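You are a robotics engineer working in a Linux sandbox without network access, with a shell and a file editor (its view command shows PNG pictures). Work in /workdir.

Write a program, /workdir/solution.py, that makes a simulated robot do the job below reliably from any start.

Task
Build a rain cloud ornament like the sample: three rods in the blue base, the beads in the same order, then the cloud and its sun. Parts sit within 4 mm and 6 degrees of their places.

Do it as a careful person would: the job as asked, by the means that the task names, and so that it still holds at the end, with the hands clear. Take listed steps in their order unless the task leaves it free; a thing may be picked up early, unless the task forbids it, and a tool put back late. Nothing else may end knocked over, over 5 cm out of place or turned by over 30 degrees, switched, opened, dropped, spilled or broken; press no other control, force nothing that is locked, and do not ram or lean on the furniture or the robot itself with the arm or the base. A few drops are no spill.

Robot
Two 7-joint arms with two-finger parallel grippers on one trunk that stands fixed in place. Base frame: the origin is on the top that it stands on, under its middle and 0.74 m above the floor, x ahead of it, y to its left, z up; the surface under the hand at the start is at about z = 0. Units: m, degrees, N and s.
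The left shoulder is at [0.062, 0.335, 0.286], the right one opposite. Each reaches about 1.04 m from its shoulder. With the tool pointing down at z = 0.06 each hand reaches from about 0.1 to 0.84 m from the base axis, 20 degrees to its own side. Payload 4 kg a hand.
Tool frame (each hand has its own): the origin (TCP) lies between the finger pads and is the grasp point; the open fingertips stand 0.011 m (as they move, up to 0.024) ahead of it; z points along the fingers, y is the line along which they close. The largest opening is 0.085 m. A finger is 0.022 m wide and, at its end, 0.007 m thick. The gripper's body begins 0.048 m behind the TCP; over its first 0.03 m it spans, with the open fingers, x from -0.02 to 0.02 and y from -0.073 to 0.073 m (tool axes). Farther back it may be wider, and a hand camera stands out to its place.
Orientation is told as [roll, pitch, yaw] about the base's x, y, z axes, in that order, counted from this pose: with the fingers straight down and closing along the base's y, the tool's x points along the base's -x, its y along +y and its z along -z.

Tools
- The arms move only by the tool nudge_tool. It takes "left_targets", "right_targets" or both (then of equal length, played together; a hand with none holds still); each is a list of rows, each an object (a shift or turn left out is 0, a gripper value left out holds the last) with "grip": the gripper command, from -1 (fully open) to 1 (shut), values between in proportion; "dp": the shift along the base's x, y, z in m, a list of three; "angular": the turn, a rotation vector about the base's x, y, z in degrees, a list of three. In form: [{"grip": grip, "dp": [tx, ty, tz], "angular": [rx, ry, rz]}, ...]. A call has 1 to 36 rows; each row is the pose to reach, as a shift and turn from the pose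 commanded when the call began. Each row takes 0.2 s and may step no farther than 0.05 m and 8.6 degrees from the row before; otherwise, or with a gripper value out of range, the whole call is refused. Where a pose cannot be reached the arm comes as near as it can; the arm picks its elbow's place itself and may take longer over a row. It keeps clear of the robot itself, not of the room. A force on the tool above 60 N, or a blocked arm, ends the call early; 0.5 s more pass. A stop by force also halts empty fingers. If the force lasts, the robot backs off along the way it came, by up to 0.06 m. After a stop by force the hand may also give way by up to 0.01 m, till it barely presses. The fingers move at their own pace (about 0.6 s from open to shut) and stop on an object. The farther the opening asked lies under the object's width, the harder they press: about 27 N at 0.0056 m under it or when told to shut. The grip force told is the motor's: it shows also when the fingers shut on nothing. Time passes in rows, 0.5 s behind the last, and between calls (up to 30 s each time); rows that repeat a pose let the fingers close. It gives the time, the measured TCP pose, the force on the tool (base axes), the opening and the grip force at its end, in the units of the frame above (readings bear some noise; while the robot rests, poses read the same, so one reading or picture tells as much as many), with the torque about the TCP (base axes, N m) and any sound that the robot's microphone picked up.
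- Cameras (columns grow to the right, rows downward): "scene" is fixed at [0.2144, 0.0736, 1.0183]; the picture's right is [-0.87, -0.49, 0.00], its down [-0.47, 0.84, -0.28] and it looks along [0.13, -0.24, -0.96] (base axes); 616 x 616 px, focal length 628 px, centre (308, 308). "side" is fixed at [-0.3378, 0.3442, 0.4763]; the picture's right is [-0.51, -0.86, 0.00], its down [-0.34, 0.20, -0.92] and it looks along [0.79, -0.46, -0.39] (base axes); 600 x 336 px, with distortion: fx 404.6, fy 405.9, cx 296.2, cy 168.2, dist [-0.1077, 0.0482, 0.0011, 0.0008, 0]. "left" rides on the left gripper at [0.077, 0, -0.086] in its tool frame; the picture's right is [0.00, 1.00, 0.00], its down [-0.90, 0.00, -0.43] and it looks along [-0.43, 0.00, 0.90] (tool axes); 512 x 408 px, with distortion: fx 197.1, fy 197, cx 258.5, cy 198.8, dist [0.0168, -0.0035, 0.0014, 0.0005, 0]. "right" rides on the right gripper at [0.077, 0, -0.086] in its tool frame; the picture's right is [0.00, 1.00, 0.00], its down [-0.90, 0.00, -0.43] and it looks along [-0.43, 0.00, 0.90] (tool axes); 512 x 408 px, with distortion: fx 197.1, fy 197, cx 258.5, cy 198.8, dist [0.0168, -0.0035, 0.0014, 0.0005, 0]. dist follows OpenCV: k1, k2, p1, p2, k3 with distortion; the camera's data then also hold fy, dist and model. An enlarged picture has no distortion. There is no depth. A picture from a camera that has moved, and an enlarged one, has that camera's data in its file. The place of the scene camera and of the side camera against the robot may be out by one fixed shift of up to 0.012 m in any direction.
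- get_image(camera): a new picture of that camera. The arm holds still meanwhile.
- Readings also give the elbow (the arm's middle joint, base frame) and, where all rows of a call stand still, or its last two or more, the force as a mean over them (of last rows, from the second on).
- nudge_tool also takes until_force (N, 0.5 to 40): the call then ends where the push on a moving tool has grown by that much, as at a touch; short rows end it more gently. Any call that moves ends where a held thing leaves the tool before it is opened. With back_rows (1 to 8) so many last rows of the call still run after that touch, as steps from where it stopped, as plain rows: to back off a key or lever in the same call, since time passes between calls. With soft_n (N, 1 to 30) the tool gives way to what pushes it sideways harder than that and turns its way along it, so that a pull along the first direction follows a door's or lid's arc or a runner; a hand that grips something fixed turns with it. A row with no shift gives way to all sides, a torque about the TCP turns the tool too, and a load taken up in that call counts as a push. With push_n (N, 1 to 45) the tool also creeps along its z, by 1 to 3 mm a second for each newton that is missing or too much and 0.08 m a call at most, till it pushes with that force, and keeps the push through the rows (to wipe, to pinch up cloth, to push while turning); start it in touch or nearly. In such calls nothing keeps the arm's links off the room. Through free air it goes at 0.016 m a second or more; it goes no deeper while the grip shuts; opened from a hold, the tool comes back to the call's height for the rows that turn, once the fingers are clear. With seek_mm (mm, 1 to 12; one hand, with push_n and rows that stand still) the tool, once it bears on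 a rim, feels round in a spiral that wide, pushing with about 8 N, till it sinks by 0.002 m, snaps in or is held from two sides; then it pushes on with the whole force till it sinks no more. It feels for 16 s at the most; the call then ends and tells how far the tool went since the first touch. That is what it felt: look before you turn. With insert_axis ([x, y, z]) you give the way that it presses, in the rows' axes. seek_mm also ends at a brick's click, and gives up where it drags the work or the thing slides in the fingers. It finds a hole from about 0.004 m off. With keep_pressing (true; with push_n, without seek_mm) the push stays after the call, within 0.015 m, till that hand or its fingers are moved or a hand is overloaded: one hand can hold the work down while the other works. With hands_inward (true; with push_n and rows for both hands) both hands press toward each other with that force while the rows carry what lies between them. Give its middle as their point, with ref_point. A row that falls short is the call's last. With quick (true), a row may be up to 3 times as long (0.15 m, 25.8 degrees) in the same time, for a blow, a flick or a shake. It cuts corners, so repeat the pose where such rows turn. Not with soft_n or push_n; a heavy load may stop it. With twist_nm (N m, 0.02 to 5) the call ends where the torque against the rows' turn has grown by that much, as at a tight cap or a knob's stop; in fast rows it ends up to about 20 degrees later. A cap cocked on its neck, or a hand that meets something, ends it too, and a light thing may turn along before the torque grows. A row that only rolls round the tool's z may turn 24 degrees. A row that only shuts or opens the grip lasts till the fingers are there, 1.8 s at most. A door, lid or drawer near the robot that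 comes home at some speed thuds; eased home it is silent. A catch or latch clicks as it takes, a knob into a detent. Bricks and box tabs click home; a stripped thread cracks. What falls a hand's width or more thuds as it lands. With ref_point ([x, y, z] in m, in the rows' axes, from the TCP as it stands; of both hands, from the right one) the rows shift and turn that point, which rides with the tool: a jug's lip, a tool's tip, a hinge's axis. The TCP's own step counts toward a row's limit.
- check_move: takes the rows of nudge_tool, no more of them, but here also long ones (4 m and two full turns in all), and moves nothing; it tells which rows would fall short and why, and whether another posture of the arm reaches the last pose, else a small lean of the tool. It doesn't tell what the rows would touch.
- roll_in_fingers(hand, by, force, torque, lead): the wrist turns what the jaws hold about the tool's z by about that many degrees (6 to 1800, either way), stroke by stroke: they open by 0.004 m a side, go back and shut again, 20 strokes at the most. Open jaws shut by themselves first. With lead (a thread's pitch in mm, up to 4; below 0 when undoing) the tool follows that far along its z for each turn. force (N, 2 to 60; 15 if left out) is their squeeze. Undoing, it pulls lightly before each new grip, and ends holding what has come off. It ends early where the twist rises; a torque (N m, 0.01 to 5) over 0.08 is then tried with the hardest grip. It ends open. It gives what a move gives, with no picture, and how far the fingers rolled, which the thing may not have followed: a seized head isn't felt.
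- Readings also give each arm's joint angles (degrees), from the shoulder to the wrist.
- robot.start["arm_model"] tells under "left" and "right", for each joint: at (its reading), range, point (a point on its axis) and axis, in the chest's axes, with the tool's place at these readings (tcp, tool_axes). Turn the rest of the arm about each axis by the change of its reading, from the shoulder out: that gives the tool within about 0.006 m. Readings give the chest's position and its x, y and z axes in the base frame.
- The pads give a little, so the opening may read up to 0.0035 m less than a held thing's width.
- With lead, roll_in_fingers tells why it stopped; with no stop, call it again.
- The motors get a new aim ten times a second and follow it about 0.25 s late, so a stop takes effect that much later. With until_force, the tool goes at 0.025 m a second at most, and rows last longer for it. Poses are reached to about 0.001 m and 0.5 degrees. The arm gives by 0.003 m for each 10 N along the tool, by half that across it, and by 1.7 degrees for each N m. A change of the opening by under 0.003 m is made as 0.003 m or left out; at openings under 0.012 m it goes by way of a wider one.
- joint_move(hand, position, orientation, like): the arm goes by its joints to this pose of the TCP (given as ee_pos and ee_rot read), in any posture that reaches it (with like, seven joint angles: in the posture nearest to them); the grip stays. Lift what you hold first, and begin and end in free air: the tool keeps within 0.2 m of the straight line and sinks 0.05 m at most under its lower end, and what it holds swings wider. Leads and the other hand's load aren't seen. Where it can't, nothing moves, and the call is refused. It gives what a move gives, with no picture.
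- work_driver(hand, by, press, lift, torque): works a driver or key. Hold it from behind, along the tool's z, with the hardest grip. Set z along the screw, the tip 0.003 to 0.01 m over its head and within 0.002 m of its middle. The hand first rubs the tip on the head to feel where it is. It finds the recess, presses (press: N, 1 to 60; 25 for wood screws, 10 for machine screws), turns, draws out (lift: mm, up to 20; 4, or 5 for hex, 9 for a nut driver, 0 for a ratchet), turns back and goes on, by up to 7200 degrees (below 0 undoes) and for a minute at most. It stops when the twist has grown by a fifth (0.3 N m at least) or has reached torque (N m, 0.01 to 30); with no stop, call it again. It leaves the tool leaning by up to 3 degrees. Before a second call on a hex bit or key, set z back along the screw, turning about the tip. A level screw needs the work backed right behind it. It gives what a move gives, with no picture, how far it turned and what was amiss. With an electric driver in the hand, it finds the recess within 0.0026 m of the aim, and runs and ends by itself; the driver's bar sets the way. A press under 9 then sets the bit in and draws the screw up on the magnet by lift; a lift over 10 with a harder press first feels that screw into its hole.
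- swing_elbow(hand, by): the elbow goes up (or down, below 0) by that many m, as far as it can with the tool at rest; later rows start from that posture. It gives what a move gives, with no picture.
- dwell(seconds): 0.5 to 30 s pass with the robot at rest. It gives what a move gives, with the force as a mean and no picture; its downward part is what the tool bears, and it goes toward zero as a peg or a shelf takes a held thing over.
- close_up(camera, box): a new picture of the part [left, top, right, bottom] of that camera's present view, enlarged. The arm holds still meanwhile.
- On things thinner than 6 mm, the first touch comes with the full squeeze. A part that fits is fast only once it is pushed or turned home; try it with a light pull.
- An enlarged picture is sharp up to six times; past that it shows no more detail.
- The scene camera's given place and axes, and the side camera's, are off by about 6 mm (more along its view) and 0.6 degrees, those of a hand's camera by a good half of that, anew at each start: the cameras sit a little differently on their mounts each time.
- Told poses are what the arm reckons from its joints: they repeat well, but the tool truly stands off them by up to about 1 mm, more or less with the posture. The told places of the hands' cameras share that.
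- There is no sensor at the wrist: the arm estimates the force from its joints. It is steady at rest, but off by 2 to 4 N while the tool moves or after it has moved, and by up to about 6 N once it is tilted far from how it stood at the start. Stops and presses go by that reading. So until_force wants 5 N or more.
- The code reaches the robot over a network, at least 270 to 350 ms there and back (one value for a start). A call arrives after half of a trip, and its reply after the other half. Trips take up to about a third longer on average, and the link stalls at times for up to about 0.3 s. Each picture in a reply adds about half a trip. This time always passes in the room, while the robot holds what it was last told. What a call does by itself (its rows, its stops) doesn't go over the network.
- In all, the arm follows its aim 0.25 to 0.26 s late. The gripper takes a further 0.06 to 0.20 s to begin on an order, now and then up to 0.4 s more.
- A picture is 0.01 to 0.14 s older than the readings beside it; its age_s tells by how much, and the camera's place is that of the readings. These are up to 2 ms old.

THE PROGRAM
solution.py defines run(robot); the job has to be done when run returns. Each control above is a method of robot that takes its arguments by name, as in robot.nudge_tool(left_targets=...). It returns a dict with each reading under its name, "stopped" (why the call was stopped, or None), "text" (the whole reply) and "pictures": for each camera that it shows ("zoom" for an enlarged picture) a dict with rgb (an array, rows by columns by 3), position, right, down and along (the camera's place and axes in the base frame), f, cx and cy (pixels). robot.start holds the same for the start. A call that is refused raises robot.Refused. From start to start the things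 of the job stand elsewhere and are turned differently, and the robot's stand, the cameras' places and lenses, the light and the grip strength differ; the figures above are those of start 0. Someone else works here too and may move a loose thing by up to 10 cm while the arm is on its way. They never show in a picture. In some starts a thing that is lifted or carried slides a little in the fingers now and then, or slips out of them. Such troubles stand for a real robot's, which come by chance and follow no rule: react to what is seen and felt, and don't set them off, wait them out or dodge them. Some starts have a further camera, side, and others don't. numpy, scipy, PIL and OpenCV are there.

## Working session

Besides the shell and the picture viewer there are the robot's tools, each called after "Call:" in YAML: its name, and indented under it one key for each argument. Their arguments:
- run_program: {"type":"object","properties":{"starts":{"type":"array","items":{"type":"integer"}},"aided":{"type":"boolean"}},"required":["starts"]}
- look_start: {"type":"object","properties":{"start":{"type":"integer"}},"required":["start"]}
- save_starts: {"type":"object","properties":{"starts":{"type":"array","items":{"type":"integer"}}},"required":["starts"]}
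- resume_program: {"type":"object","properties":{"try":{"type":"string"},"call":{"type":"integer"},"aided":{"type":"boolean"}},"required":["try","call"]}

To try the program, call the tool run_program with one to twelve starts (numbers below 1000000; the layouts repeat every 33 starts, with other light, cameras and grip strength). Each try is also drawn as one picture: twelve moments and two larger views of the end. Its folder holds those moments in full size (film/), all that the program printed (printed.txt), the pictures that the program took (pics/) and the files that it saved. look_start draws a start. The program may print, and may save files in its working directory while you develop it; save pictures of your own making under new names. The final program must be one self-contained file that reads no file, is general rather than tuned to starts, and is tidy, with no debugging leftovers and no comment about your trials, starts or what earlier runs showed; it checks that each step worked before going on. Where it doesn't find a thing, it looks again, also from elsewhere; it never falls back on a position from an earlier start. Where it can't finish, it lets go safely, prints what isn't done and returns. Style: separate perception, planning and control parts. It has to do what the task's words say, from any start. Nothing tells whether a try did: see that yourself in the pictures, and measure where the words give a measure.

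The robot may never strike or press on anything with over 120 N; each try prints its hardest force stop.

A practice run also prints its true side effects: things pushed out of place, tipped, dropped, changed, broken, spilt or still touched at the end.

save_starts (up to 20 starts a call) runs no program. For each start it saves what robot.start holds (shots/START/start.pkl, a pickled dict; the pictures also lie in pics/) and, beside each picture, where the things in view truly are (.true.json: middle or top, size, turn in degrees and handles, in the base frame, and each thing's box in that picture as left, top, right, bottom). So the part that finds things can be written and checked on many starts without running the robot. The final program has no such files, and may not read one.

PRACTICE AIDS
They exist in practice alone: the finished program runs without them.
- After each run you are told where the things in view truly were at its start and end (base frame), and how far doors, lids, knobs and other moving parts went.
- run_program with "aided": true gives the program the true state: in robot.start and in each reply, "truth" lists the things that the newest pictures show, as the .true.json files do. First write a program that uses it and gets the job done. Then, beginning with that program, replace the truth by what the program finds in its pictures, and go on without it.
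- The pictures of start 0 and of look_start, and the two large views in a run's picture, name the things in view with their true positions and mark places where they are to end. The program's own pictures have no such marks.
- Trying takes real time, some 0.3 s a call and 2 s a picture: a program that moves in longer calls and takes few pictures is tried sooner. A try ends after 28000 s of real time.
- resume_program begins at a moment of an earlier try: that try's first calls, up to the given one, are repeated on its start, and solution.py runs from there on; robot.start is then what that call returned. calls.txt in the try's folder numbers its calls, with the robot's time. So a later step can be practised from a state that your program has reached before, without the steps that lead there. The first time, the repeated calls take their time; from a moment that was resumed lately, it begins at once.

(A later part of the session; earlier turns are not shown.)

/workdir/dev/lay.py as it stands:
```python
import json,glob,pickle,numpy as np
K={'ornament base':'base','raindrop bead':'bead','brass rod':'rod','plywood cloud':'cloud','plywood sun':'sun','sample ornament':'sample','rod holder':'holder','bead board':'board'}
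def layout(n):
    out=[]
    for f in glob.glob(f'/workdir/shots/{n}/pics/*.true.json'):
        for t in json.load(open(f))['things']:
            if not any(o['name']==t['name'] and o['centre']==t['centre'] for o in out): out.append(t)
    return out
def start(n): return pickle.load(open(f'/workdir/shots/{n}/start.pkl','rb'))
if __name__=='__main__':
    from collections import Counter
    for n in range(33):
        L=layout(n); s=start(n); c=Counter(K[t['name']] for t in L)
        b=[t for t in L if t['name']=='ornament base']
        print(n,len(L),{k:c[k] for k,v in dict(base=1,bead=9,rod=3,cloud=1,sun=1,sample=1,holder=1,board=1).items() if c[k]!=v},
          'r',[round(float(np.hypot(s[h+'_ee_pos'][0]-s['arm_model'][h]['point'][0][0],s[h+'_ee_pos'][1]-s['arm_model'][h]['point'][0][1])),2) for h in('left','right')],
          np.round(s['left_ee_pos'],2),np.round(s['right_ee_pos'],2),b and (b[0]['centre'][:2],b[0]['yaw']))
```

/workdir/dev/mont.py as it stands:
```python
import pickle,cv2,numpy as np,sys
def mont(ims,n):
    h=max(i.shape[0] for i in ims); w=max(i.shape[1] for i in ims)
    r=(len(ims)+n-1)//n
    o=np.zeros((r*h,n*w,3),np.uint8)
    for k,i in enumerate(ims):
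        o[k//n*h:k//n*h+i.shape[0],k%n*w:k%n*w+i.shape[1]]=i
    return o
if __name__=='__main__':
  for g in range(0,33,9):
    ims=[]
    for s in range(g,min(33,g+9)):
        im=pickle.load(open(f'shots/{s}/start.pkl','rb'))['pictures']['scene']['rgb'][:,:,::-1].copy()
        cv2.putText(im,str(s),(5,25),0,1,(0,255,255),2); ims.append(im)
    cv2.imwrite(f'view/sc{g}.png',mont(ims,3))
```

```bash
cd /workdir && sed -n 1,300p src/40_job.py
```

```text
# ======================================================================================
# The job
# ======================================================================================


class Lookout:
    """Takes the hands' cameras to where they can tell what the scene doesn't know yet."""

    # High postures (inward pan, stoop, bend, nod, roll): a first round, then views from elsewhere.
    ROUND = [(45, -5, 85, 5), (90, -5, 85, 5), (-10, -5, 85, 12)]
    ELSEWHERE = [(20, 15, 70, 5), (60, 15, 70, 5), (-50, -5, 85, 10), (90, -5, 85, 0, 70), (90, -5, 85, 0, -70),
                 (0, 10, 75, 0, 90), (0, 10, 75, 0, -90), (45, 25, 65, 0, 90), (45, 25, 65, 0, -90)]

    def __init__(self, arms):
        self.arms, self.hands, self.scene = arms, arms.hands, arms.scene
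        self.surveyed = False
        self.letdowns = []  # points at which a close look did not show what was expected
        self.bead_colours = Counter()  # as the sample has them

    def missing(self):
        """The kinds of which fewer things are known than there must be."""
        known = self.scene.things + [hand.load for hand in self.hands if hand.load]
        short = Counter(Scene.COUNTS) - Counter(thing.kind for thing in known)
        short["bead"] += len(self.bead_colours - Counter(thing.colour for thing in known))
        return list(+short)

    def onto(self, view, subject=None):
        """A view in which all known things but its subject may be in the way."""
        loads = [Thing(hand.load.kind, hand.aim @ hand.load.pose) for hand in self.hands if hand.load]
        return view.past([thing for thing in self.scene.things if thing is not subject] + loads)

    def first_survey(self):
        for hand in self.hands:
            seated = self._calibrate(hand)
            self.arms.draw_in(hand)
            if not (self._calibrate(hand) or seated):
                raise Setback(f"the {hand.name} camera doesn't see its fingers")
        for hand in self.hands:
            views = hand.panorama()
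            hand.camera.cast = colour_cast(views)
            self.scan(hand, views)
        for hand in self.hands:
            for form in self.ROUND[1:]:
                self._scan_from(hand, form)
        self.surveyed = True

    @staticmethod
    def _calibrate(hand):
        return hand.opening > WIDE_OPEN - MM and calibrate(hand.view_of(outline_points("fingers", hand.pose), 8 * MM))

    def search(self, needed, around=None):
        """Looks from one place after another until nothing is missing, or at least nothing needed."""
        if around is not None and self.missing():
            with contextlib.suppress(Setback):
                hand = self.look_at(around, 0.36, range(0, 360, 90), 5)
                self.scan(hand, hand.panorama())
        for forms, sought in ((self.ROUND, Scene.COUNTS), (self.ELSEWHERE, needed)):
            for hand, form in itertools.product(sorted(self.hands, key=lambda h: h.pose[2, 3]), forms):
                if any(kind in sought for kind in self.missing()):
                    self._scan_from(hand, form)

    def _scan_from(self, hand, form):
        joints = high_posture(hand.arm, *form)
        if self.arms.space(hand).gaps(joints)[0] > 0.015:
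            with contextlib.suppress(Setback):
                self.arms.go(hand, joints)
                self.scan(hand, hand.panorama())

    def scan(self, hand, views):
        """Adds the missing things that these views suggest and that an enlarged view confirms."""
        self.scene.widen(open_table(views))
        self.recheck([thing for thing in self.scene.all("bead", *Scene.PATCHES) if thing.seat is None], views)
        for kind in self.missing():
            if kind in Scene.PATCHES:
                self._scan_large(hand, views, kind)
        if self.scene.one("holder") and {"rod", "sun"} & set(self.missing()):
            self._scan_holder(hand, views)
        if "bead" in self.missing():
            self._scan_beads(hand, views)
        for kind in self.missing() if self.surveyed else ():
            if kind in ("rod", "cloud", "sun"):
                self._scan_fallen(hand, views, kind)
        note('scan', hand.name, 'missing', self.missing(), len(self.scene.all('bead')), things=[(t.kind, t.pose, t.colour, t.seat) for t in self.scene.things], open=self.scene.open_points)  # DEV

    def _scan_large(self, hand, views, kind):
        for rough in self.scene.large_spots(kind, views)[:2]:
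            view = hand.view_of(outline_points(kind, rough.pose), 0.015)
            match = locate(SHAPES[kind], [rough.pose, rough.pose @ turn(z=180)], [view], RESTING, 6 * MM, 1.5 * MM)
            note('  large', kind, round(rough.quality, 2), round(match.quality, 2), view.frames(outline_points(kind, match.pose)).mean().round(2), fit=(kind, match.pose))  # DEV
            if match.quality > 0.6 and view.frames(outline_points(kind, match.pose)).mean() > 0.6:
                self.scene.add(Thing(kind, match.pose))
                return

    def _scan_holder(self, hand, views):
        holder = self.scene.one("holder")
        if not any(view.frames(holder.middle) for view in views):
            return
        places = [("rod", holder.pose @ rod) for rod in RODS_IN_HOLDER] + [("sun", holder.pose @ SUN_IN_HOLDER)]
        view = hand.view_of(np.vstack([outline_points(HEADS[kind], pose) for kind, pose in places]), 0.015)
        for kind, pose in places:
            refuted = sum(length(point - pose[:3, 3]) < 0.01 for point in self.letdowns) > 1
            if kind in self.missing() and not refuted and not self.scene.near(pose[:3, 3], [kind], 0.015):
                match = locate(SHAPES[HEADS[kind]], [pose], [view], Freedom((4, 4, 1), (1, 1, 2)), 6 * MM, 0.7 * MM)
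                note('  in holder', kind, round(match.quality, 2), match.count, fit=(HEADS[kind], match.pose))  # DEV
                if match.quality > 0.4:
                    self.scene.add(Thing(kind, pose))

    def _scan_beads(self, hand, views):
        enlarged = []
        for spot in self.scene.round_spots(views)[:14]:
            if not any(self.scene.in_sight(spot, view) for view in views):
                continue
            view = next((view for view in enlarged if view.frames(spot, 45)), None)
            if view is None:
                view = hand.view_of(spot, 0.06)
                enlarged = enlarged[-2:] + [view]
            match = locate_bead(spot, self.scene.floor(spot), [view], 6 * MM, MM)
            bead = Thing("bead", match.pose, bead_colour(match.pose, [view]))
            note('  bead', bead.colour, round(match.quality, 2), bead.middle * 1000, round(bead.lean), fit=('bead', match.pose))  # DEV
            if match.quality > 0.58 and self.scene.in_sight(bead.middle, view):
                self.scene.add(bead)

    def _scan_fallen(self, hand, views, kind):
        matches = [locate(SHAPES[kind], [rough.pose], [hand.view_of(outline_points(kind, rough.pose), 0.03)],
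                          FALLEN, 4 * MM, MM) for rough in self.scene.fallen_spots(kind, views)[:3]]
        for rough in best_first(matches)[:1]:
            points, close = outline_points(kind, rough.pose), []
            hand = self.look_at(points.mean(axis=0), 0.22, range(0, 360, 90), 5)
            aside, here = 0.02 * unit(np.cross(rough.pose[:3, 2 if kind == "rod" else 0], UP)), hand.aim
            for side in (1, -1):
                hand.move(shift(*(side * aside)) @ here)
                view = self.onto(hand.view_of(points, 0.03))
                close.append((view.by_tint() if kind == "rod" else view).without_edges(self.scene.things))
            match = pin_down(kind, rough.pose, close)
            note('  fallen', kind, round(rough.quality, 2), round(match.quality, 2), match.count, Thing(kind, match.pose).middle * 1000, round(Thing(kind, match.pose).lean, 1), fit=(kind, match.pose), rough=rough.pose, known=[(t.kind, t.pose) for t in self.scene.things])  # DEV
            if match.quality > 0.6:
                self.scene.add(Thing(kind, match.pose))

    def look_at(self, point, distance, azimuths, slant):
        """Brings an empty hand's camera to face a point; gives that hand."""
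        options = [(*plan_look(self.arms.space(hand), hand.posture(), point, distance, azimuths, slant), hand)
                   for hand in self.hands if not hand.load]
        for _, joints, hand in sorted(options, key=lambda option: option[0]):
            if joints is not None:
                with contextlib.suppress(Setback):
                    self.arms.go(hand, joints)
                    return hand
        raise Setback("there is no place to look from")

    def side_views(self, pose, points, distance, sides=(-90, 90)):
        """Yields views of points from either long side of a pose, from one slant after another."""
        for slant, side in itertools.product((50, 35, 62), sides):
            with contextlib.suppress(Setback):
                hand = self.look_at(points.mean(axis=0), distance, [bearing(pose[:3, 0]) + side], slant)
                yield hand.view_of(points, 0.015)

    @staticmethod
    def near_side_first(pose):
        return (-90, 90) if pose[:3, 1] @ pose[:3, 3] > 0 else (90, -90)

    def read_sample(self):
        """The sample's bead colours, rod by rod from the bottom up, and the side of its lettering."""
        sample = self.scene.one("sample")
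        for view in self.side_views(sample.pose, outline_points("sample", sample.pose), 0.3, self.near_side_first(sample.pose)):
            match = locate(SHAPES["sample"], [sample.pose, sample.pose @ turn(z=180)], [view], RESTING, 8 * MM, MM)
            base = match.pose @ BASE_IN_SAMPLE
            order = [[bead_colour(base @ bead_seat(rod, level), [view]) for level in range(3)] for rod in range(3)]
            front = lettered_side(base, [view])
            at_hand = [bead.colour for bead in self.scene.all("bead")]
            plausible = all(sum(order, []).count(colour) >= min(at_hand.count(colour), 3) for colour in at_hand)
            note('sample', round(match.quality, 2), order, front, plausible, fit=('sample', match.pose))  # DEV
            if match.quality > 0.5 and front and plausible:
                sample.pose, self.bead_colours = match.pose, Counter(sum(order, []))
                return order, front
        raise Setback("the sample could not be read")

    def orient_base(self, front):
        """Turns the base's frame so that its lettering is on the same side as the sample's."""
        base = self.scene.one("base")
        for view in self.side_views(base.pose, outline_points("base", base.pose), 0.27, self.near_side_first(base.pose)):
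            self.measure(base, view)
            side = lettered_side(base.pose, [view])
            note('base side', side, bearing(base.pose[:3, 0]))  # DEV
            if side:
                self.scene.update(base, base.pose @ turn(z=0 if side == front else 180))
                return
        raise Setback("the base's lettering could not be seen")

    def measure(self, thing, view):
        """Corrects a thing's pose from a close view; forgets the thing if it is no longer there."""
        view = self.onto(view, thing)
        if thing.kind == "bead":
            match = locate_bead(thing.middle, self.scene.floor(thing.middle), [view], 9 * MM, MM)
        elif thing.kind in HEADS:
            shape = SHAPES[HEADS[thing.kind] if thing.lean < 30 else thing.kind]
            view = view.by_tint() if shape is SHAPES["rod"] else view
            match = locate(shape, [thing.pose], [view], Freedom((9, 9, 0.5), (0.3, 0.3, 3)), 8 * MM, 0.5 * MM)
        else:
            flips = (0, 180) if thing.kind == "cloud" else (0,)
            guesses = [thing.pose @ turn(z=flip + yaw) for flip in flips for yaw in (0, -1.5, 1.5)]
            match = locate(SHAPES[thing.kind], guesses, [view], RESTING, 8 * MM, MM)
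        note('measure', thing, round(match.quality, 2), match.count, (match.pose - thing.pose)[:3, 3] * 1000, 'z', round(match.pose[2, 3] * 1000, 1), 'lean', round(Thing('bead', match.pose).lean), fit=(thing.kind, match.pose))  # DEV
        if match.quality < 0.5:
            self.scene.forget(thing)
            self.letdowns.append(thing.pose[:3, 3])
            raise Setback(f"the {thing} is not where it was")
        self.scene.update(thing, match.pose)
        if thing.kind == "bead":
            thing.colour = bead_colour(match.pose, [view])

    def recheck(self, things, views):
        """Forgets those things that the views show to be gone; gives the poses of those seen well."""
        seen = {}
        for thing in things:
            match = locate(SHAPES[thing.kind], [thing.pose], [self.onto(view, thing) for view in views],
                           Freedom((5, 5, 0.5), (0.1, 0.1, 2)), 6 * MM, 1.5 * MM)
            if match.count > 45: note('  near', thing, round(match.quality, 2), match.count, (match.pose - thing.pose)[:3, 3] * 1000, fit=(thing.kind, match.pose))  # DEV
            if match.count > 45 and match.quality > 0.55:
                seen[thing] = match.pose
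            elif match.count > 45 and match.quality < 0.3:
                self.scene.forget(thing)
        return seen

    def check_around(self, hand, centre):
        """Makes sure that the things near one are where they were, and corrects their poses."""
        near = [thing for thing in self.scene.near(centre.middle, ("bead", *Scene.PATCHES), 0.08) if thing is not centre]
        if near:
            view = hand.view_of(np.vstack([outline_points(thing.kind, thing.pose) for thing in near]), 0.01)
            for thing, pose in self.recheck(near, [view]).items():
                self.scene.update(thing, pose)
        for thing in near:
            if thing not in self.scene.things:
                raise Setback(f"the {thing} is not where it was")

    def measure_load(self, hand):
        """Corrects the pose of a held thing; a rod shows so little that it is seen against two backgrounds."""
        views, here = [], hand.aim
        if hand.load.kind == "rod":
            hand.move(raised(here, 0.025))
            views.append(hand.view_of_load())
            hand.move(here)
        views.append(hand.view_of_load())
        match = locate_held(hand.load, views)
        note('held', hand.load, round(match.quality, 2), match.count, (match.pose - hand.load.pose)[:3, 3] * 1000, turn_between(hand.load.pose, match.pose), 'w', hand.opening, fit=(hand.load.kind, views[-1].tool @ match.pose), prior=hand.load.pose)  # DEV
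        if match.quality > (0.35 if hand.load.kind == "rod" else 0.45):
            hand.load.pose = match.pose

    def measure_mouth(self, hand, seat):
        """The displacement of what a part goes into or onto from where the base alone would have it."""
        base = self.scene.one("base")
        self.measure(base, hand.view_of(outline_points("base", base.pose), 0.012))
        if seat.kind == "rod":
            return np.eye(4)
        if seat.kind == "sun":
            cloud = base.pose @ CLOUD_SEAT
            view = self.onto(hand.view_of(place(cloud, SLOT), 0.035), self.scene.one("cloud"))
            match = locate(SHAPES["cloud"], [cloud], [view], Freedom((4, 4, 0.4), (0.5, 0.3, 2)), 4 * MM, 0.4 * MM)
            note('mouth cloud', round(match.quality, 2), match.count, (inverse(cloud) @ match.pose)[:3, 3] * 1000, turn_between(cloud, match.pose), fit=('cloud', match.pose))  # DEV
            if match.quality < 0.35:
                raise Setback("the cloud's slot is not to be seen")
            return match.pose @ inverse(cloud)
        rods = [rod.pose for rod in self.scene.fitted()
                if rod.kind == "rod" and (seat.kind == "cloud" or abs(rod.seat[0, 3] - seat.pose[0, 3]) < MM)]
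        tips = np.array([place(rod, (0, 0, ROD_LENGTH)) for rod in rods])
        view = hand.view_of(tips, 0.015)
        matches = [locate(SHAPES["rod tip"], [rod], [view], Freedom((3, 3, 0.1), (0.5, 0.5, 0.1)), 3 * MM, 0.3 * MM)
                   for rod in rods]
        offsets = [place(match.pose, (0, 0, ROD_LENGTH)) - tip for match, tip in zip(matches, tips) if match.quality > 0.35]
        for match in matches: note('mouth rod', round(match.quality, 2), match.count, np.array(offsets).ravel() * 1000, fit=('rod tip', match.pose))  # DEV
        return shift(*(np.min(offsets, axis=0) + np.max(offsets, axis=0)) / 2) if offsets else np.eye(4)

    def shows_seated(self, seat, view):
        """Whether a view shows a part of the right kind and colour in a seat."""
        pose = self.scene.one("base").pose @ seat.pose
        shape = SHAPES[HEADS.get(seat.kind, seat.kind)]
        view = self.onto(view, next((part for part in self.scene.things if part.seat is seat.pose), None))
        match = locate(shape, [pose], [view], Freedom((2, 2, 2), (2, 2, 2)), 4 * MM, 0.6 * MM)
        middle = shape.edges[:, 0].mean(axis=0)
        note('seated?', seat, round(match.quality, 2), match.count, (place(match.pose, middle) - place(pose, middle)) * 1000, turn_between(pose, match.pose), fit=(seat.kind, match.pose))  # DEV
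        return (match.quality > 0.42 and length(place(match.pose, middle) - place(pose, middle)) < 4 * MM
                and length(turn_between(pose, match.pose)) < 6
                and (seat.kind != "bead" or bead_colour(match.pose, [view]) == seat.colour))

    def inspect(self, seats):
        """Those of some seats that are seen to be filled, from at most two side views."""
        base, filled = self.scene.one("base"), []
        points = np.vstack([outline_points("base", base.pose)] + [outline_points(s.kind, base.pose @ s.pose) for s in seats])
        for view in itertools.islice(self.side_views(base.pose, points, 0.27, self.near_side_first(base.pose)), 2):
            self.measure(base, view)
            filled += [seat for seat in seats if seat not in filled and self.shows_seated(seat, view)]
            if len(filled) == len(seats):
                break
        return filled


class Builder:
    """Puts the ornament together, part by part."""
```

```bash
cd /workdir && sed -n 301,600p src/40_job.py
```

```text
    ATTEMPTS = 8
    PROBES = np.vstack([(0, 0), circle(0, 0, 1.5, 6), circle(0, 0, 3.2, 7)]) * MM  # offsets tried at a mouth

    def __init__(self, robot):
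        self.hands = [Hand(robot, name) for name in ("left", "right")]
        around = [circle(*hand.arm.shoulder[:2], 0.14, 16) for hand in self.hands]
        around += [circle(*hand.pose[:2, 3], 0.05, 16) for hand in self.hands]
        self.scene = Scene(MAST_SOLIDS, np.vstack(around))
        self.arms = Arms(self.hands, self.scene)
        self.lookout = Lookout(self.arms)
        self.front = self.oriented_base = self.origin = None

    def build(self):
        """Does the job; gives a list of what is not done."""
        try:
            self.lookout.first_survey()
            self.lookout.search(Scene.COUNTS)
            if not self.scene.one("sample"):
                raise Setback("the sample was not found")
            order, self.front = self.lookout.read_sample()
        except Setback as setback:
            return [f"the whole ornament ({setback})"]
        seats = plan_seats(order)
        for number, seat in enumerate(seats):
            trouble = self.fill(seat)
            if trouble:
                return [f"{seat} ({trouble})", *map(str, seats[number + 1:])]
        seats = [seat for seat in seats if seat.kind != "rod"]  # by now the rods show only by what they carry
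        try:
            filled = self.lookout.inspect(seats)
        except Setback as setback:
            return [f"the last check ({setback})"]
        return [f"{seat} (not seen in its place)" for seat in seats if seat not in filled]

    def stand_clear(self):
        for hand in self.hands:
            if hand.load:
                self.put_back(hand)
            self.arms.withdraw(hand, 0.3)

    def fill(self, seat):
        """Brings a part to its seat, whatever goes wrong on the way; else gives the last setback."""
        trouble, spot, unsure = None, None, False
        for _ in range(self.ATTEMPTS):
            try:
                hand = next((hand for hand in self.hands if hand.load), None)
                self.find_base(spot)
                if unsure and not hand and self.lookout.inspect([seat]):
                    return self.record(seat)
                if trouble:
                    self.lookout.search([] if hand or self.scene.loose(seat.kind, seat.colour) else [seat.kind], spot)
                    if not hand and not self.scene.loose(seat.kind, seat.colour):
                        return Setback(f"no {seat} was found")
                    self.find_base(spot)
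                unsure = False
                hand = hand or self.fetch(seat)
                unsure = True
                self.fit(hand, seat)
                pose = self.scene.one("base").pose @ seat.pose
                if self.lookout.shows_seated(seat, hand.view_of(outline_points(seat.kind, pose), 0.015)):
                    return self.record(seat)
                raise Setback(f"the {seat} is not seen in its place")
            except Setback as setback:
                note('SETBACK', setback, scene=[(t.kind, t.pose, t.colour, t.seat) for t in self.scene.things])  # DEV
                trouble, spot = setback, min(self.hands, key=lambda hand: hand.pose[2, 3]).pose[:3, 3] * (1, 1, 0)
                self.recover()
        return trouble

    def record(self, seat):
        self.scene.add(Thing(seat.kind, self.scene.one("base").pose @ seat.pose, seat.colour, seat.pose))

    def recover(self):
        for hand in self.hands:
            if hand.load and not self.holding(hand):
                hand.load = None
            if hand.pose[2, 3] < 0.2:
                self.arms.withdraw(hand, 0.22)

    def find_base(self, around):
        if not self.scene.one("base"):
            self.lookout.search(["base"], around)
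        base = self.scene.one("base")
        if not base:
            raise Setback("the base was not found")
        if base is not self.oriented_base:
            self.lookout.orient_base(self.front)
            self.oriented_base = base

    @staticmethod
    def holding(hand):
        return hand.opening > {"bead": 17, "cloud": 11}.get(hand.load.kind, 3) * MM

    def choose(self, things, goals, hands, leeway=0.0):
        """The hand and the transfer that bring one of these things to a goal best, or None."""
        for step in (15, 4):
            options = []
            for hand, thing in itertools.product(hands, things):
                plan = plan_transfer(hand.arm, self.arms.room(hand, [thing], leeway), thing, goals, hand.posture(), step)
                options += [(hand, plan)] if plan else []
            if options:
                return min(options, key=lambda option: option[1].cost + 2 * option[0].pose[2, 3])
        return None

    def fetch(self, seat):
        """Takes a part for a seat in a way that lets it be put there; gives the hand that holds it."""
        for _ in range(6):
            parts = self.scene.loose(seat.kind, seat.colour)
            if not parts:
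                raise Setback(f"no {seat} was found")
            parts = [part for part in parts if self.scene.near(part.middle, ["base"], 0.02)] or parts
            goals = seat.goals(self.scene.one("base").pose)
            choice = self.choose(parts, goals, self.hands)
            if not choice:
                self.rearrange(parts, goals)
            elif self.take(*choice, goals):
                return choice[0]
        raise Setback(f"no {seat} can be taken")

    def stopovers(self, part, goals):
        """Goals on the table from which one more transfer would bring a part to one of these goals."""
        found = []
        for pose in free_rests(part.kind, self.scene.room([part]), [hand.arm for hand in self.hands]):
            plans = [plan_transfer(hand.arm, self.arms.room(hand, [part]), Thing(part.kind, pose), goals, hand.posture())
                     for hand in self.hands]
            if any(plans):
                found.append((min(plan.cost for plan in plans if plan), pose))
        found.sort(key=lambda option: option[0])
        return [goal for cost, pose in found[:6] for goal in resting_goals(part.kind, pose, cost - found[0][0])]

    def rearrange(self, parts, goals):
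        """Moves one of these parts to where it is fewer transfers from the goals, or else a bead out of the way."""
        routes = {part: goals for part in parts}
        for part in parts * 2:
            routes[part] = self.stopovers(part, routes[part])
            if self.shift_to(part, routes[part]):
                return
        for bead in self.scene.near(parts[0].middle, ["bead"], 0.15):
            poses = free_rests("bead", self.scene.room(), [hand.arm for hand in self.hands])
            if self.shift_to(bead, [goal for pose in poses for goal in resting_goals("bead", pose, 3 - 3 * pose[2, 2])]):
                return
        self.scene.forget(parts[0])
        raise Setback(f"the {parts[0]} is out of the hands' reach")

    def shift_to(self, thing, goals):
        """Sets about moving a thing to a goal on the table; tells whether there was a way."""
        choice = self.choose([thing], goals, self.hands)
        if choice and self.take(*choice, goals):
            self.set_down(choice[0], goals)
        return bool(choice)

    def take(self, hand, plan, goals):
        """Looks at a thing from close by and picks it up; tells whether the plan still held."""
        thing, colour, lean = plan.thing, plan.thing.colour, plan.thing.lean
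        for _ in range(3):
            note('PLAN', thing, hand.name, round(plan.cost, 1), 'slant', round(angle_between(plan.pick[:3, 2], -UP)), 'open', plan.opening, thing.middle * 1000)  # DEV
            hand.grip(plan.opening)
            self.arms.go_to(hand, raised(plan.pick, PICK_RISE))
            self.lookout.check_around(hand, thing)
            self.lookout.measure(thing, hand.view_of(outline_points(thing.kind, thing.pose), 0.014))
            choice = self.choose([thing], goals, [hand], 0.005)
            if not choice or thing.colour != colour or abs(thing.lean - lean) > 30:
                return False
            plan = choice[1]
            if length(turn_between(hand.aim, plan.pick)) < 8:
                break
        self.scene.forget(thing)
        self.pick_up(hand, plan)
        return True

    def pick_up(self, hand, plan):
        thing, above = plan.thing, raised(plan.pick, PICK_RISE)
        if length(turn_between(hand.aim, above)) >= 8:
            self.arms.go_to(hand, above)
        approach = straight_line(hand.aim, above) + straight_line(above, raised(plan.pick, 0.036), 0.02)
        free = hand.follow(approach, plan.opening) and hand.feel(raised(plan.pick, 2 * MM * plan.hold.grazing), 4 * MM)
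        if free and plan.hold.grazing:
            free = hand.feel(raised(plan.pick, -7 * MM), MM)
        if not free:
            if hand.pose[2, 3] - plan.pick[2, 3] > 2.5 * MM:
                raise Setback(f"the fingers met something on their way to the {thing}")
            advance = fingertip_reach(plan.hold.width) - fingertip_reach(plan.opening)
            hand.move(raised(hand.aim, advance - 0.7 * MM if plan.hold.grazing else MM))
        self.origin = plan.pick @ plan.hold.pose
        grasp = inverse(raised(plan.pick, hand.aim[2, 3] - plan.pick[2, 3])) @ self.origin
        hand.grip(0.0)
        note('grip', hand.opening, (hand.pose - plan.pick)[:3, 3] * 1000)  # DEV
        if abs(hand.opening - plan.hold.width + MM) > 3 * MM:
            hand.grip(plan.opening)
            raise Setback(f"the fingers did not close on the {thing}")
        hand.load = Thing(thing.kind, grasp, thing.colour)
        if not hand.move(above, 0.02) or not self.holding(hand):
            raise Setback(f"the {thing} did not come along")

    def plan_release(self, hand, goals):
        """The pose at which the held thing is best let go."""
        for leeway in (0.0, 0.008):
            room = self.arms.room(hand, leeway=leeway)
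            target = plan_put(hand.arm, room, hand.load.pose, hand.opening, goals, hand.posture())[1]
            if target is not None:
                return target
        return None

    def let_go(self, hand, rise):
        hand.grip(hand.opening + RELEASE_GAP)
        hand.load = None
        if abs(hand.aim[2, 1]) > 0.7:  # one finger is under the thing
            hand.move(hand.aim @ shift(z=-0.022), 6 * MM)
        hand.move(raised(hand.aim, rise))

    def set_down(self, hand, goals):
        """Stands the held thing on the table and looks at how it came to rest."""
        target = self.plan_release(hand, goals)
        thing = Thing(hand.load.kind, self.origin if target is None else target, hand.load.colour)
        tool = thing.pose @ inverse(hand.load.pose)
        self.arms.go_to(hand, raised(tool, PICK_RISE))
        if hand.move(raised(tool, 0.036)):
            hand.feel(tool, 3 * MM)
        self.let_go(hand, PICK_RISE)
        self.scene.add(thing)
        self.lookout.measure(thing, hand.view_of(outline_points(thing.kind, thing.pose), 0.014))

    def put_back(self, hand):
        with contextlib.suppress(Setback):
            self.set_down(hand, [])

    def peek(self, hand, seat, target):
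        """The tool pose near a seat from which the camera sees both the part and where it goes."""
        base = self.scene.one("base").pose
        over = raised(target, (base @ seat.pose - target)[2, 3] + seat.entry + Seat.HOVER) @ inverse(hand.load.pose)
        offsets = np.vstack([(0, 0)] + [circle(0, 0, radius * MM, 12) for radius in (12, 20, 30, 45, 70, 100, 140)])
        poses = np.array([shift(*offset) @ over for offset in offsets])
        joints = hand.arm.joints(poses)
        gaps = self.arms.space(hand, leeway=0.005).gaps(joints)
        hindrance = np.maximum(8 - gaps / MM, 0) / 4 + np.maximum(-2 - hand.arm.slack(joints), 0)
        hindrance[1:] = np.maximum.accumulate(hindrance[1:].reshape(-1, 12)).ravel()
        scores = (3 * hand.would_see(poses, place(base, seat.mouth())) - length(offsets) / 0.08 - hindrance
                  + 6 * np.minimum(hand.would_see(poses, outline_points("base", base)), 0.6))
        return poses[scores.argmax()]

    def fit(self, hand, seat):
        """Puts the held part in its seat, feeling around for the mouth if it meets a rim."""
        for probe in self.PROBES:
            target, mouth = self.line_up(hand, seat)
            if self.insert(hand, seat, shift(*probe) @ target, mouth):
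                return
        raise Setback(f"the {seat} did not go in")

    def line_up(self, hand, seat):
        """Holds the part over its seat and measures both; gives its pose to be and the mouth's offset."""
        base = self.scene.one("base")
        for attempt in range(4):
            target = self.plan_release(hand, seat.goals(base.pose))
            if target is None:
                self.put_back(hand)
                raise Setback(f"the {seat} can't be brought to its place as it is held")
            pose = self.peek(hand, seat, target)
            if attempt and length(turn_between(hand.aim, pose)) < 8 or attempt == 3:
                return target, mouth
            self.arms.go_to(hand, pose)
            if not self.holding(hand):
                raise Setback(f"the {seat} slipped out")
            self.lookout.measure_load(hand)
            mouth = self.lookout.measure_mouth(hand, seat)

    def insert(self, hand, seat, target, mouth):
        """Slides the held part into its seat by touch and lets it go; tells whether it left the hand."""
        lift = target[2, 3] - (self.scene.one("base").pose @ seat.pose)[2, 3]
        grasp = inverse(hand.load.pose)
        entry = mouth @ raised(target, seat.entry - lift) @ grasp
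        home = (mouth @ target if seat.kind == "sun" else target) @ grasp
        end = home if seat.kind == "bead" else raised(home, -10 * MM)
        over = raised(entry, max(hand.aim[2, 3] - entry[2, 3], 8 * MM))
        start = raised(hand.aim, over[2, 3] - hand.aim[2, 3])
        free = (hand.follow([start] + straight_line(start, over, 0.015) + [over] + straight_line(over, raised(entry, 5 * MM)))
                and hand.feel(raised(entry, -6 * MM), 1.5 * MM))
        if free and entry[2, 3] - home[2, 3] > 0.02:
            free = hand.feel(raised(home, 5 * MM), 5 * MM)
        free = free and hand.feel(end, 1.5 * MM)
        if entry[2, 3] - hand.pose[2, 3] > 5 * MM and hand.pose[2, 3] - home[2, 3] > 2.5 * MM and self.holding(hand):
            free = hand.feel(end, 1.5 * MM, force=18)
        depth = entry[2, 3] - hand.pose[2, 3]
        note('insert', seat, 'lift', round(lift * 1000), 'depth', round(depth * 1000, 1), 'short', round((hand.pose[2, 3] - home[2, 3]) * 1000, 1), free)  # DEV
        if self.holding(hand) and (depth < min(0.6 * seat.entry, 0.015) or free and seat.kind in ("cloud", "sun")):
            hand.move(raised(hand.aim, max(depth, 0) + Seat.HOVER))
            return False
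        self.let_go(hand, max(depth + Seat.HOVER, 0.055))
        return True


def run(robot):
    builder = Builder(robot)
    try:
        left = builder.build()
    finally:
        builder.stand_clear()
    print("Not done: " + ", ".join(left) if left else "The ornament is built.")
```

```bash
cd /workdir && cat dev/data.py dev/mock.py dev/wrap.py dev/rep.py; ls dev runs | head -120
```

```text
import pickle,glob,os,cv2,sys,numpy as np,importlib.util
sys.path.insert(0,'/workdir/dev')
from mont import mont
np.set_printoptions(precision=2,suppress=True,linewidth=200)
KN={'ornament base':'base','raindrop bead':'bead','brass rod':'rod','plywood cloud':'cloud','plywood sun':'sun','sample ornament':'sample','rod holder':'holder','bead board':'board'}
def pics(run,tags=None):
    d=f'/workdir/runs/{run}'; c=pickle.load(open(d+'/calls.pkl','rb'))
    fs=sorted((f for f in glob.glob(d+'/pics/*.png') if not os.path.basename(f).startswith('000')),key=lambda f:int(os.path.basename(f).split('_')[0]))
    out=[]; k=0
    for i,x in enumerate(c[1:],1):
        for name,p in x['reply'].get('pictures',{}).items():
            n={}
            for m in x['notes']: n.update(m)
            if k<len(fs) and (tags is None or n.get('tag') in tags or i in tags):
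                p=dict(p,rgb=cv2.imread(fs[k])[:,:,::-1].copy()); out.append(dict(n,i=i,pic=p,truth=x['reply'].get('truth'),file=fs[k]))
            k+=1
    return out
def sheet(items,n,k=1,name='a'):
    ims=[]
    for e in items:
        im,lab=e if isinstance(e,tuple) else (e['pic']['rgb'],f"{e['i']} {e.get('tag','')}")
        im=cv2.resize(np.ascontiguousarray(im[:,:,::-1]),None,fx=k,fy=k,interpolation=cv2.INTER_AREA); cv2.putText(im,lab,(4,14),0,0.45,(0,0,255),1); ims.append(im)
    cv2.imwrite(f'/workdir/view/{name}.png',mont(ims,n))
def src(*names):
    import types
    m=types.ModuleType('S'); sys.modules['S']=m
    for n in names or sorted(glob.glob('/workdir/src/*.py')):
        exec(compile(open(n).read(),n,'exec'),m.__dict__)
    return m
def overlay(S,view,items,k=1,raw=None):
    im=cv2.resize(np.clip(view.rgb if raw is None else raw,0,255).astype(np.uint8),None,fx=k,fy=k,interpolation=cv2.INTER_CUBIC)
    for shape,pose in items:
        p,d=S.visible_edges(shape,pose,view)
        if not len(p): continue
        px,n,db=S.drawn(view,pose,p,d); m,c=S.nearest_edges(view,px,n,db,2.5)
        for q,mm,cc in zip(px,m,c):
            cv2.circle(im,tuple(int(v) for v in ((q+.5)*k-.5)*8),8,(0,255,0) if cc>.5 and abs(mm)<1.5 else (255,0,0),-1,cv2.LINE_AA,3)
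    return im
def tpose(S,t):
    c=t['centre']; return S.shift(c[0],c[1],t['foot_top_z'][0])@S.turn(z=t['yaw'])
def tru(e,kind): return [t for t in e['truth'] if KN[t['name']]==kind]
def refcam(S,s,h):
    x=pickle.load(open('/workdir/dev/mv.pkl','rb'))[s,h]; return S.Camera(S.MOUNT@S.shift(*x[:3]/1000)@S.turn(*x[3:6]),np.zeros(3))
def rect(S,view,pose,u,v,ur,vr,res,step=10,outline=None):
    U,V=np.meshgrid(np.arange(ur[0],ur[1],res),np.arange(vr[1],vr[0],-res))
    im=S.sample_at(view.rgb,view.project(S.place(pose,(U[...,None]*np.array(u)+V[...,None]*np.array(v))/1000))).astype(np.uint8); g=im.copy()
    for a in range(int(np.ceil(ur[0]/step))*step,ur[1],step):
        x=int(round((a-ur[0])/res)); cv2.line(g,(x,0),(x,9999),(0,255,0),1)
        for i in(im,g): cv2.putText(i,str(a),(x+1,10),0,0.33,(255,0,0),1)
    for a in range(int(np.ceil(vr[0]/step))*step,vr[1],step):
        y=int(round((vr[1]-a)/res)); cv2.line(g,(0,y),(9999,y),(0,255,0),1)
        for i in(im,g): cv2.putText(i,str(a),(1,y-1),0,0.33,(255,0,0),1)
    im=cv2.addWeighted(im,0.78,g,0.22,0)
    if outline is not None:
        for p in outline: cv2.circle(im,(int((p[0]-ur[0])/res*8),int((vr[1]-p[1])/res*8)),8,(255,0,0),-1,cv2.LINE_AA,3)
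    return im
def old(run,n):
    import json
    f=glob.glob(f'/workdir/runs/{run}/pics/{n:03d}_*.json')[0]; p=json.load(open(f)); p['rgb']=cv2.imread(f[:-4]+'png')[:,:,::-1].copy(); return p
def calls(run): return pickle.load(open(f'/workdir/runs/{run}/calls.pkl','rb'))
def views(S,run,idx=None):
    c=calls(run); out=[]
    for e in pics(run,idx):
        if 'mount' in e:
            e['view']=S.View(e['pic'],S.Camera(e['mount'],e['cast']),e['opening'],e['tcp']); e['fits']=[n['fit'] for n in c[e['i']]['notes'] if 'fit' in n]; out.append(e)
    return out
def show(S,run,idx,n=3,k=0.8,name='a',plain=False):
    sheet([(overlay(S,e['view'],[] if plain else [(S.SHAPES[a],b) for a,b in e['fits']],1,e['pic']['rgb']),str(e['i'])) for e in views(S,run,idx)],n,k,name)
def shows(S,pairs,n=3,k=0.8,name='a'):
    sheet([(overlay(S,e['view'],[(S.SHAPES[a],b) for a,b in e['fits']],1,e['pic']['rgb']),f"{run} {e['i']}") for run,idx in pairs for e in views(S,run,idx)],n,k,name)
import sys,os,time; sys.path.insert(0,'/workdir/dev')
from data import *
import lay
from scipy.spatial.transform import Rotation
S=src(); LOG=[]; S.note=lambda *a,**k:LOG.append(' '.join(map(str,a)))
class Mock:
    class Refused(Exception): pass
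    def __init__(s,start):
        s.start=dict(start); s.start.setdefault('stopped',None); s.st={k:v for k,v in s.start.items() if k!='pictures'}; s.width=0; s.deg=0
    def joint_move(s,hand,position,orientation,like):
        s.deg+=np.abs(np.subtract(like,s.st[hand+'_joint angles'])).max()
        s.st.update({hand+'_ee_pos':position,hand+'_ee_rot':orientation,hand+'_joint angles':like}); return dict(s.st)
    def nudge_tool(s,**a):
        for h in s.hands:
            r=a.get(h.name+'_targets')
            if r:
                p=S.shift(*(h.aim[:3,3]+r[-1]['dp']))@S.turn(*r[-1]['angular'])@S.shift(*-h.aim[:3,3])@h.aim
                s.st[h.name+'_ee_pos']=p[:3,3]; s.st[h.name+'_ee_rot']=Rotation.from_matrix((p@S.TOOL_DOWN)[:3,:3]).as_euler('xyz',degrees=True)
                j=h.arm.joints(p)[0]; j[6]+=360*round((h.joints[4]+h.joints[6]-j[4]-j[6])/360); s.st[h.name+'_joint angles']=j
                if 'grip' in r[0]: s.st[h.name+'_grip_width']=(1-r[0]['grip'])/2*.085 if r[0]['grip']<1 else s.width
        return dict(s.st)
    def get_image(s,camera): return {'pictures':{camera:dict(rgb=np.zeros((408,512,3)),f=197,cx=256,cy=204)}}
def logged(run):
    c=calls(run); ns=[n for x in c for n in x['notes'] if 'things' in n]; n=next((n for n in ns if len(n['things'])==18),ns[-1])
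    first=[m for m in ns if not any(t[3] is not None for t in m['things'])][-1]
    return c[0]['reply'],[S.Thing(*t) for t in n['things']],first['open']
def builder(start,things,open_points):
    r=Mock(start); b=S.Builder(r); r.hands=b.hands; L=b.lookout
    b.scene.things=list(things); b.scene.open_points=open_points
    for h in b.hands: h.view_of=lambda *a:None; b.arms.draw_in(h)
    L.first_survey=lambda:None; L.search=lambda *a:None
    L.read_sample=lambda:([['blue','white','teal'],['teal','blue','white'],['white','teal','blue']],-1)
    L.orient_base=L.measure=L.check_around=L.measure_load=lambda *a:None
    L.measure_mouth=lambda *a:np.eye(4); L.shows_seated=lambda *a:True; L.inspect=lambda s:s
    take=b.take
    def t(hand,plan,goals):
        choose=b.choose
        def ch(*a,**k):
            c=choose(*a,**k)
            if c: r.width=c[1].hold.width-0.001
            return c
        b.choose=ch
        try: return take(hand,plan,goals)
        finally: b.choose=choose
    b.take=t
    def ins(hand,seat,target,mouth): hand.move(target@S.inverse(hand.load.pose)); b.let_go(hand,max(seat.entry+.014-(target-b.scene.one('base').pose@seat.pose)[2,3],.055)); return True
    b.insert=ins
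    return b
def plot(scene,name='a',extra=()):
    im=np.full((700,900,3),255,np.uint8); P=lambda p:np.int32(np.c_[450-np.array(p)[:,1]*600,520-np.array(p)[:,0]*600])
    cv2.polylines(im,[P(scene.open_points)],True,(0,160,0))
    for pose,half,rd in scene.fixed+S.thing_solids(scene.things)+list(extra):
        c=S.place(pose,np.array(list(__import__('itertools').product(*[(-h,h) for h in half]))))[:,:2]
        cv2.polylines(im,[cv2.convexHull(P((c[:,None]+S.circle(0,0,rd,12)).reshape(-1,2)))],True,(0,0,0))
    return im
if __name__=='__main__':
    for d in sorted(sum((glob.glob(f'/workdir/runs/{a}') for a in sys.argv[1:]),[])):
        LOG.clear(); t0=time.time(); b=builder(*logged(os.path.basename(d))); left=b.build()
        print(os.path.basename(d),round(time.time()-t0),left[:1],'picks',sum(l.startswith('grip') for l in LOG),'maxcost',max(float(l.split(' slant')[0].split()[-1]) for l in LOG if l.startswith('PLAN')),sorted({l[:60] for l in LOG if l.startswith(('SETBACK','NO WAY'))})[:3],flush=True)


import pickle as _pickle, time as _time, traceback as _tb
class _Logged:
    def __init__(s, robot):
        s._r, s.start, s.Refused, s.calls, s.clock = robot, robot.start, robot.Refused, [], 0
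        s._add('start', {}, robot.start)
    def _add(s, name, args, reply):
        r = dict(reply)
        r['pictures'] = {k: {a: b for a, b in p.items() if a != 'rgb'} for k, p in (reply.get('pictures') or {}).items()}
        s.calls.append(dict(name=name, args=args, reply=r, notes=[])); s.last = reply; s.clock = reply.get('clock', s.clock)
    def __getattr__(s, name):
        def call(**args):
            try: reply = getattr(s._r, name)(**args)
            except s.Refused as e:
                s._add(name, args, {'refused': str(e)}); note('REFUSED', name, str(e)[:300]); raise
            s._add(name, args, reply)
            if reply.get('stopped'): note('stopped', name, reply['stopped'])
            return reply
        return call
_R = None
def note(*a, **data):
    if a:
        with open('notes.txt', 'a') as f: print(f'[{len(_R.calls)-1} t={_R.clock:.0f} cpu={_time.process_time():.0f}]', *a, file=f)
    if data: _R.calls[-1]['notes'].append(data)
_run = run
def run(robot):
    global _R
    np.set_printoptions(precision=1, suppress=True, linewidth=200)
    _R = _Logged(robot)
    try: _run(_R)
    except Exception: print(_tb.format_exc()[-900:]); note(_tb.format_exc())
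    finally: _pickle.dump(_R.calls, open('calls.pkl', 'wb'))
import sys,glob,re,os,pickle,numpy as np
sys.path.insert(0,'/workdir/dev')
from data import KN
for d in sorted(sum((glob.glob(f'/workdir/runs/{a}*') for a in sys.argv[1:]),[]),key=lambda d:(d.split('_start')[0],int(d.split('start')[-1]))):
    L=open(d+'/notes.txt').read().splitlines(); print('==',os.path.basename(d),L[-1].split(']')[0][1:],open(d+'/printed.txt').read().strip()[-200:])
    last=None; n=0
    for l in L:
        m=re.search(r'held .*?\[(.*?)\] \[(.*?)\]',l); odd=False
        if m:
            a,b=(np.array(x.split(),float) for x in m.groups()); odd=np.abs(a).max()>3 or np.abs(b[:2]).max()>4
        m=re.search(r'(measure|held|seated\?|mouth) [a-z ]+ ([\d.]+) ',l)
        if m and float(m.group(2))<(0.4 if 'held rod' in l else 0.5): odd=True
        m=re.search(r'insert .* short (\S+)',l)
        if m and abs(float(m.group(1)))>2.2: odd=True
        if odd or re.search('SETBACK|REFUSED|NO WAY|Error',l) or ('stopped' in l and 'as was asked' not in l):
            t=l.split('] ',1)[-1]
            if t!=last and n<int(os.environ.get('N',14)): print('  ',re.sub(r' t=\d+ cpu=\d+','',l)[:135]); n+=1
            last=t
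dev:
base.py
data.py
ed.py
fing.pkl
fing.py
grid.py
job_aided.py
job_calib.py
job_drop.py
job_slip.py
k0.py
lay.py
mock.py
mont.py
mv.pkl
mv.py
rect.py
rep.py
sf1.py
sf2.py
shapefit.py
sheet.py
slips.sh
t_fallen.py
t_held.py
t_phantom.py
t_pin.py
t_scene.py
t_tone.py
why.py
wrap.py

runs:
003_start0
004_start0
005_start0
006_start0
006_start19
006_start25
006_start27
006_start8
006_start9
007_start0
007_start10
007_start13
007_start20
007_start21
007_start22
007_start23
007_start8
008_start0
008_start8
009_start1
009_start10
009_start13
009_start2
009_start6
009_start8
010_start1
010_start10
010_start15
010_start16
010_start17
010_start2
010_start4
010_start9
011_start14
011_start17
011_start19
011_start2
011_start28
011_start30
011_start32
011_start4
012_start11
012_start12
012_start26
012_start3
012_start5
012_start7
013_start11
013_start5
013_start7
014_start11
014_start12
014_start26
014_start5
```

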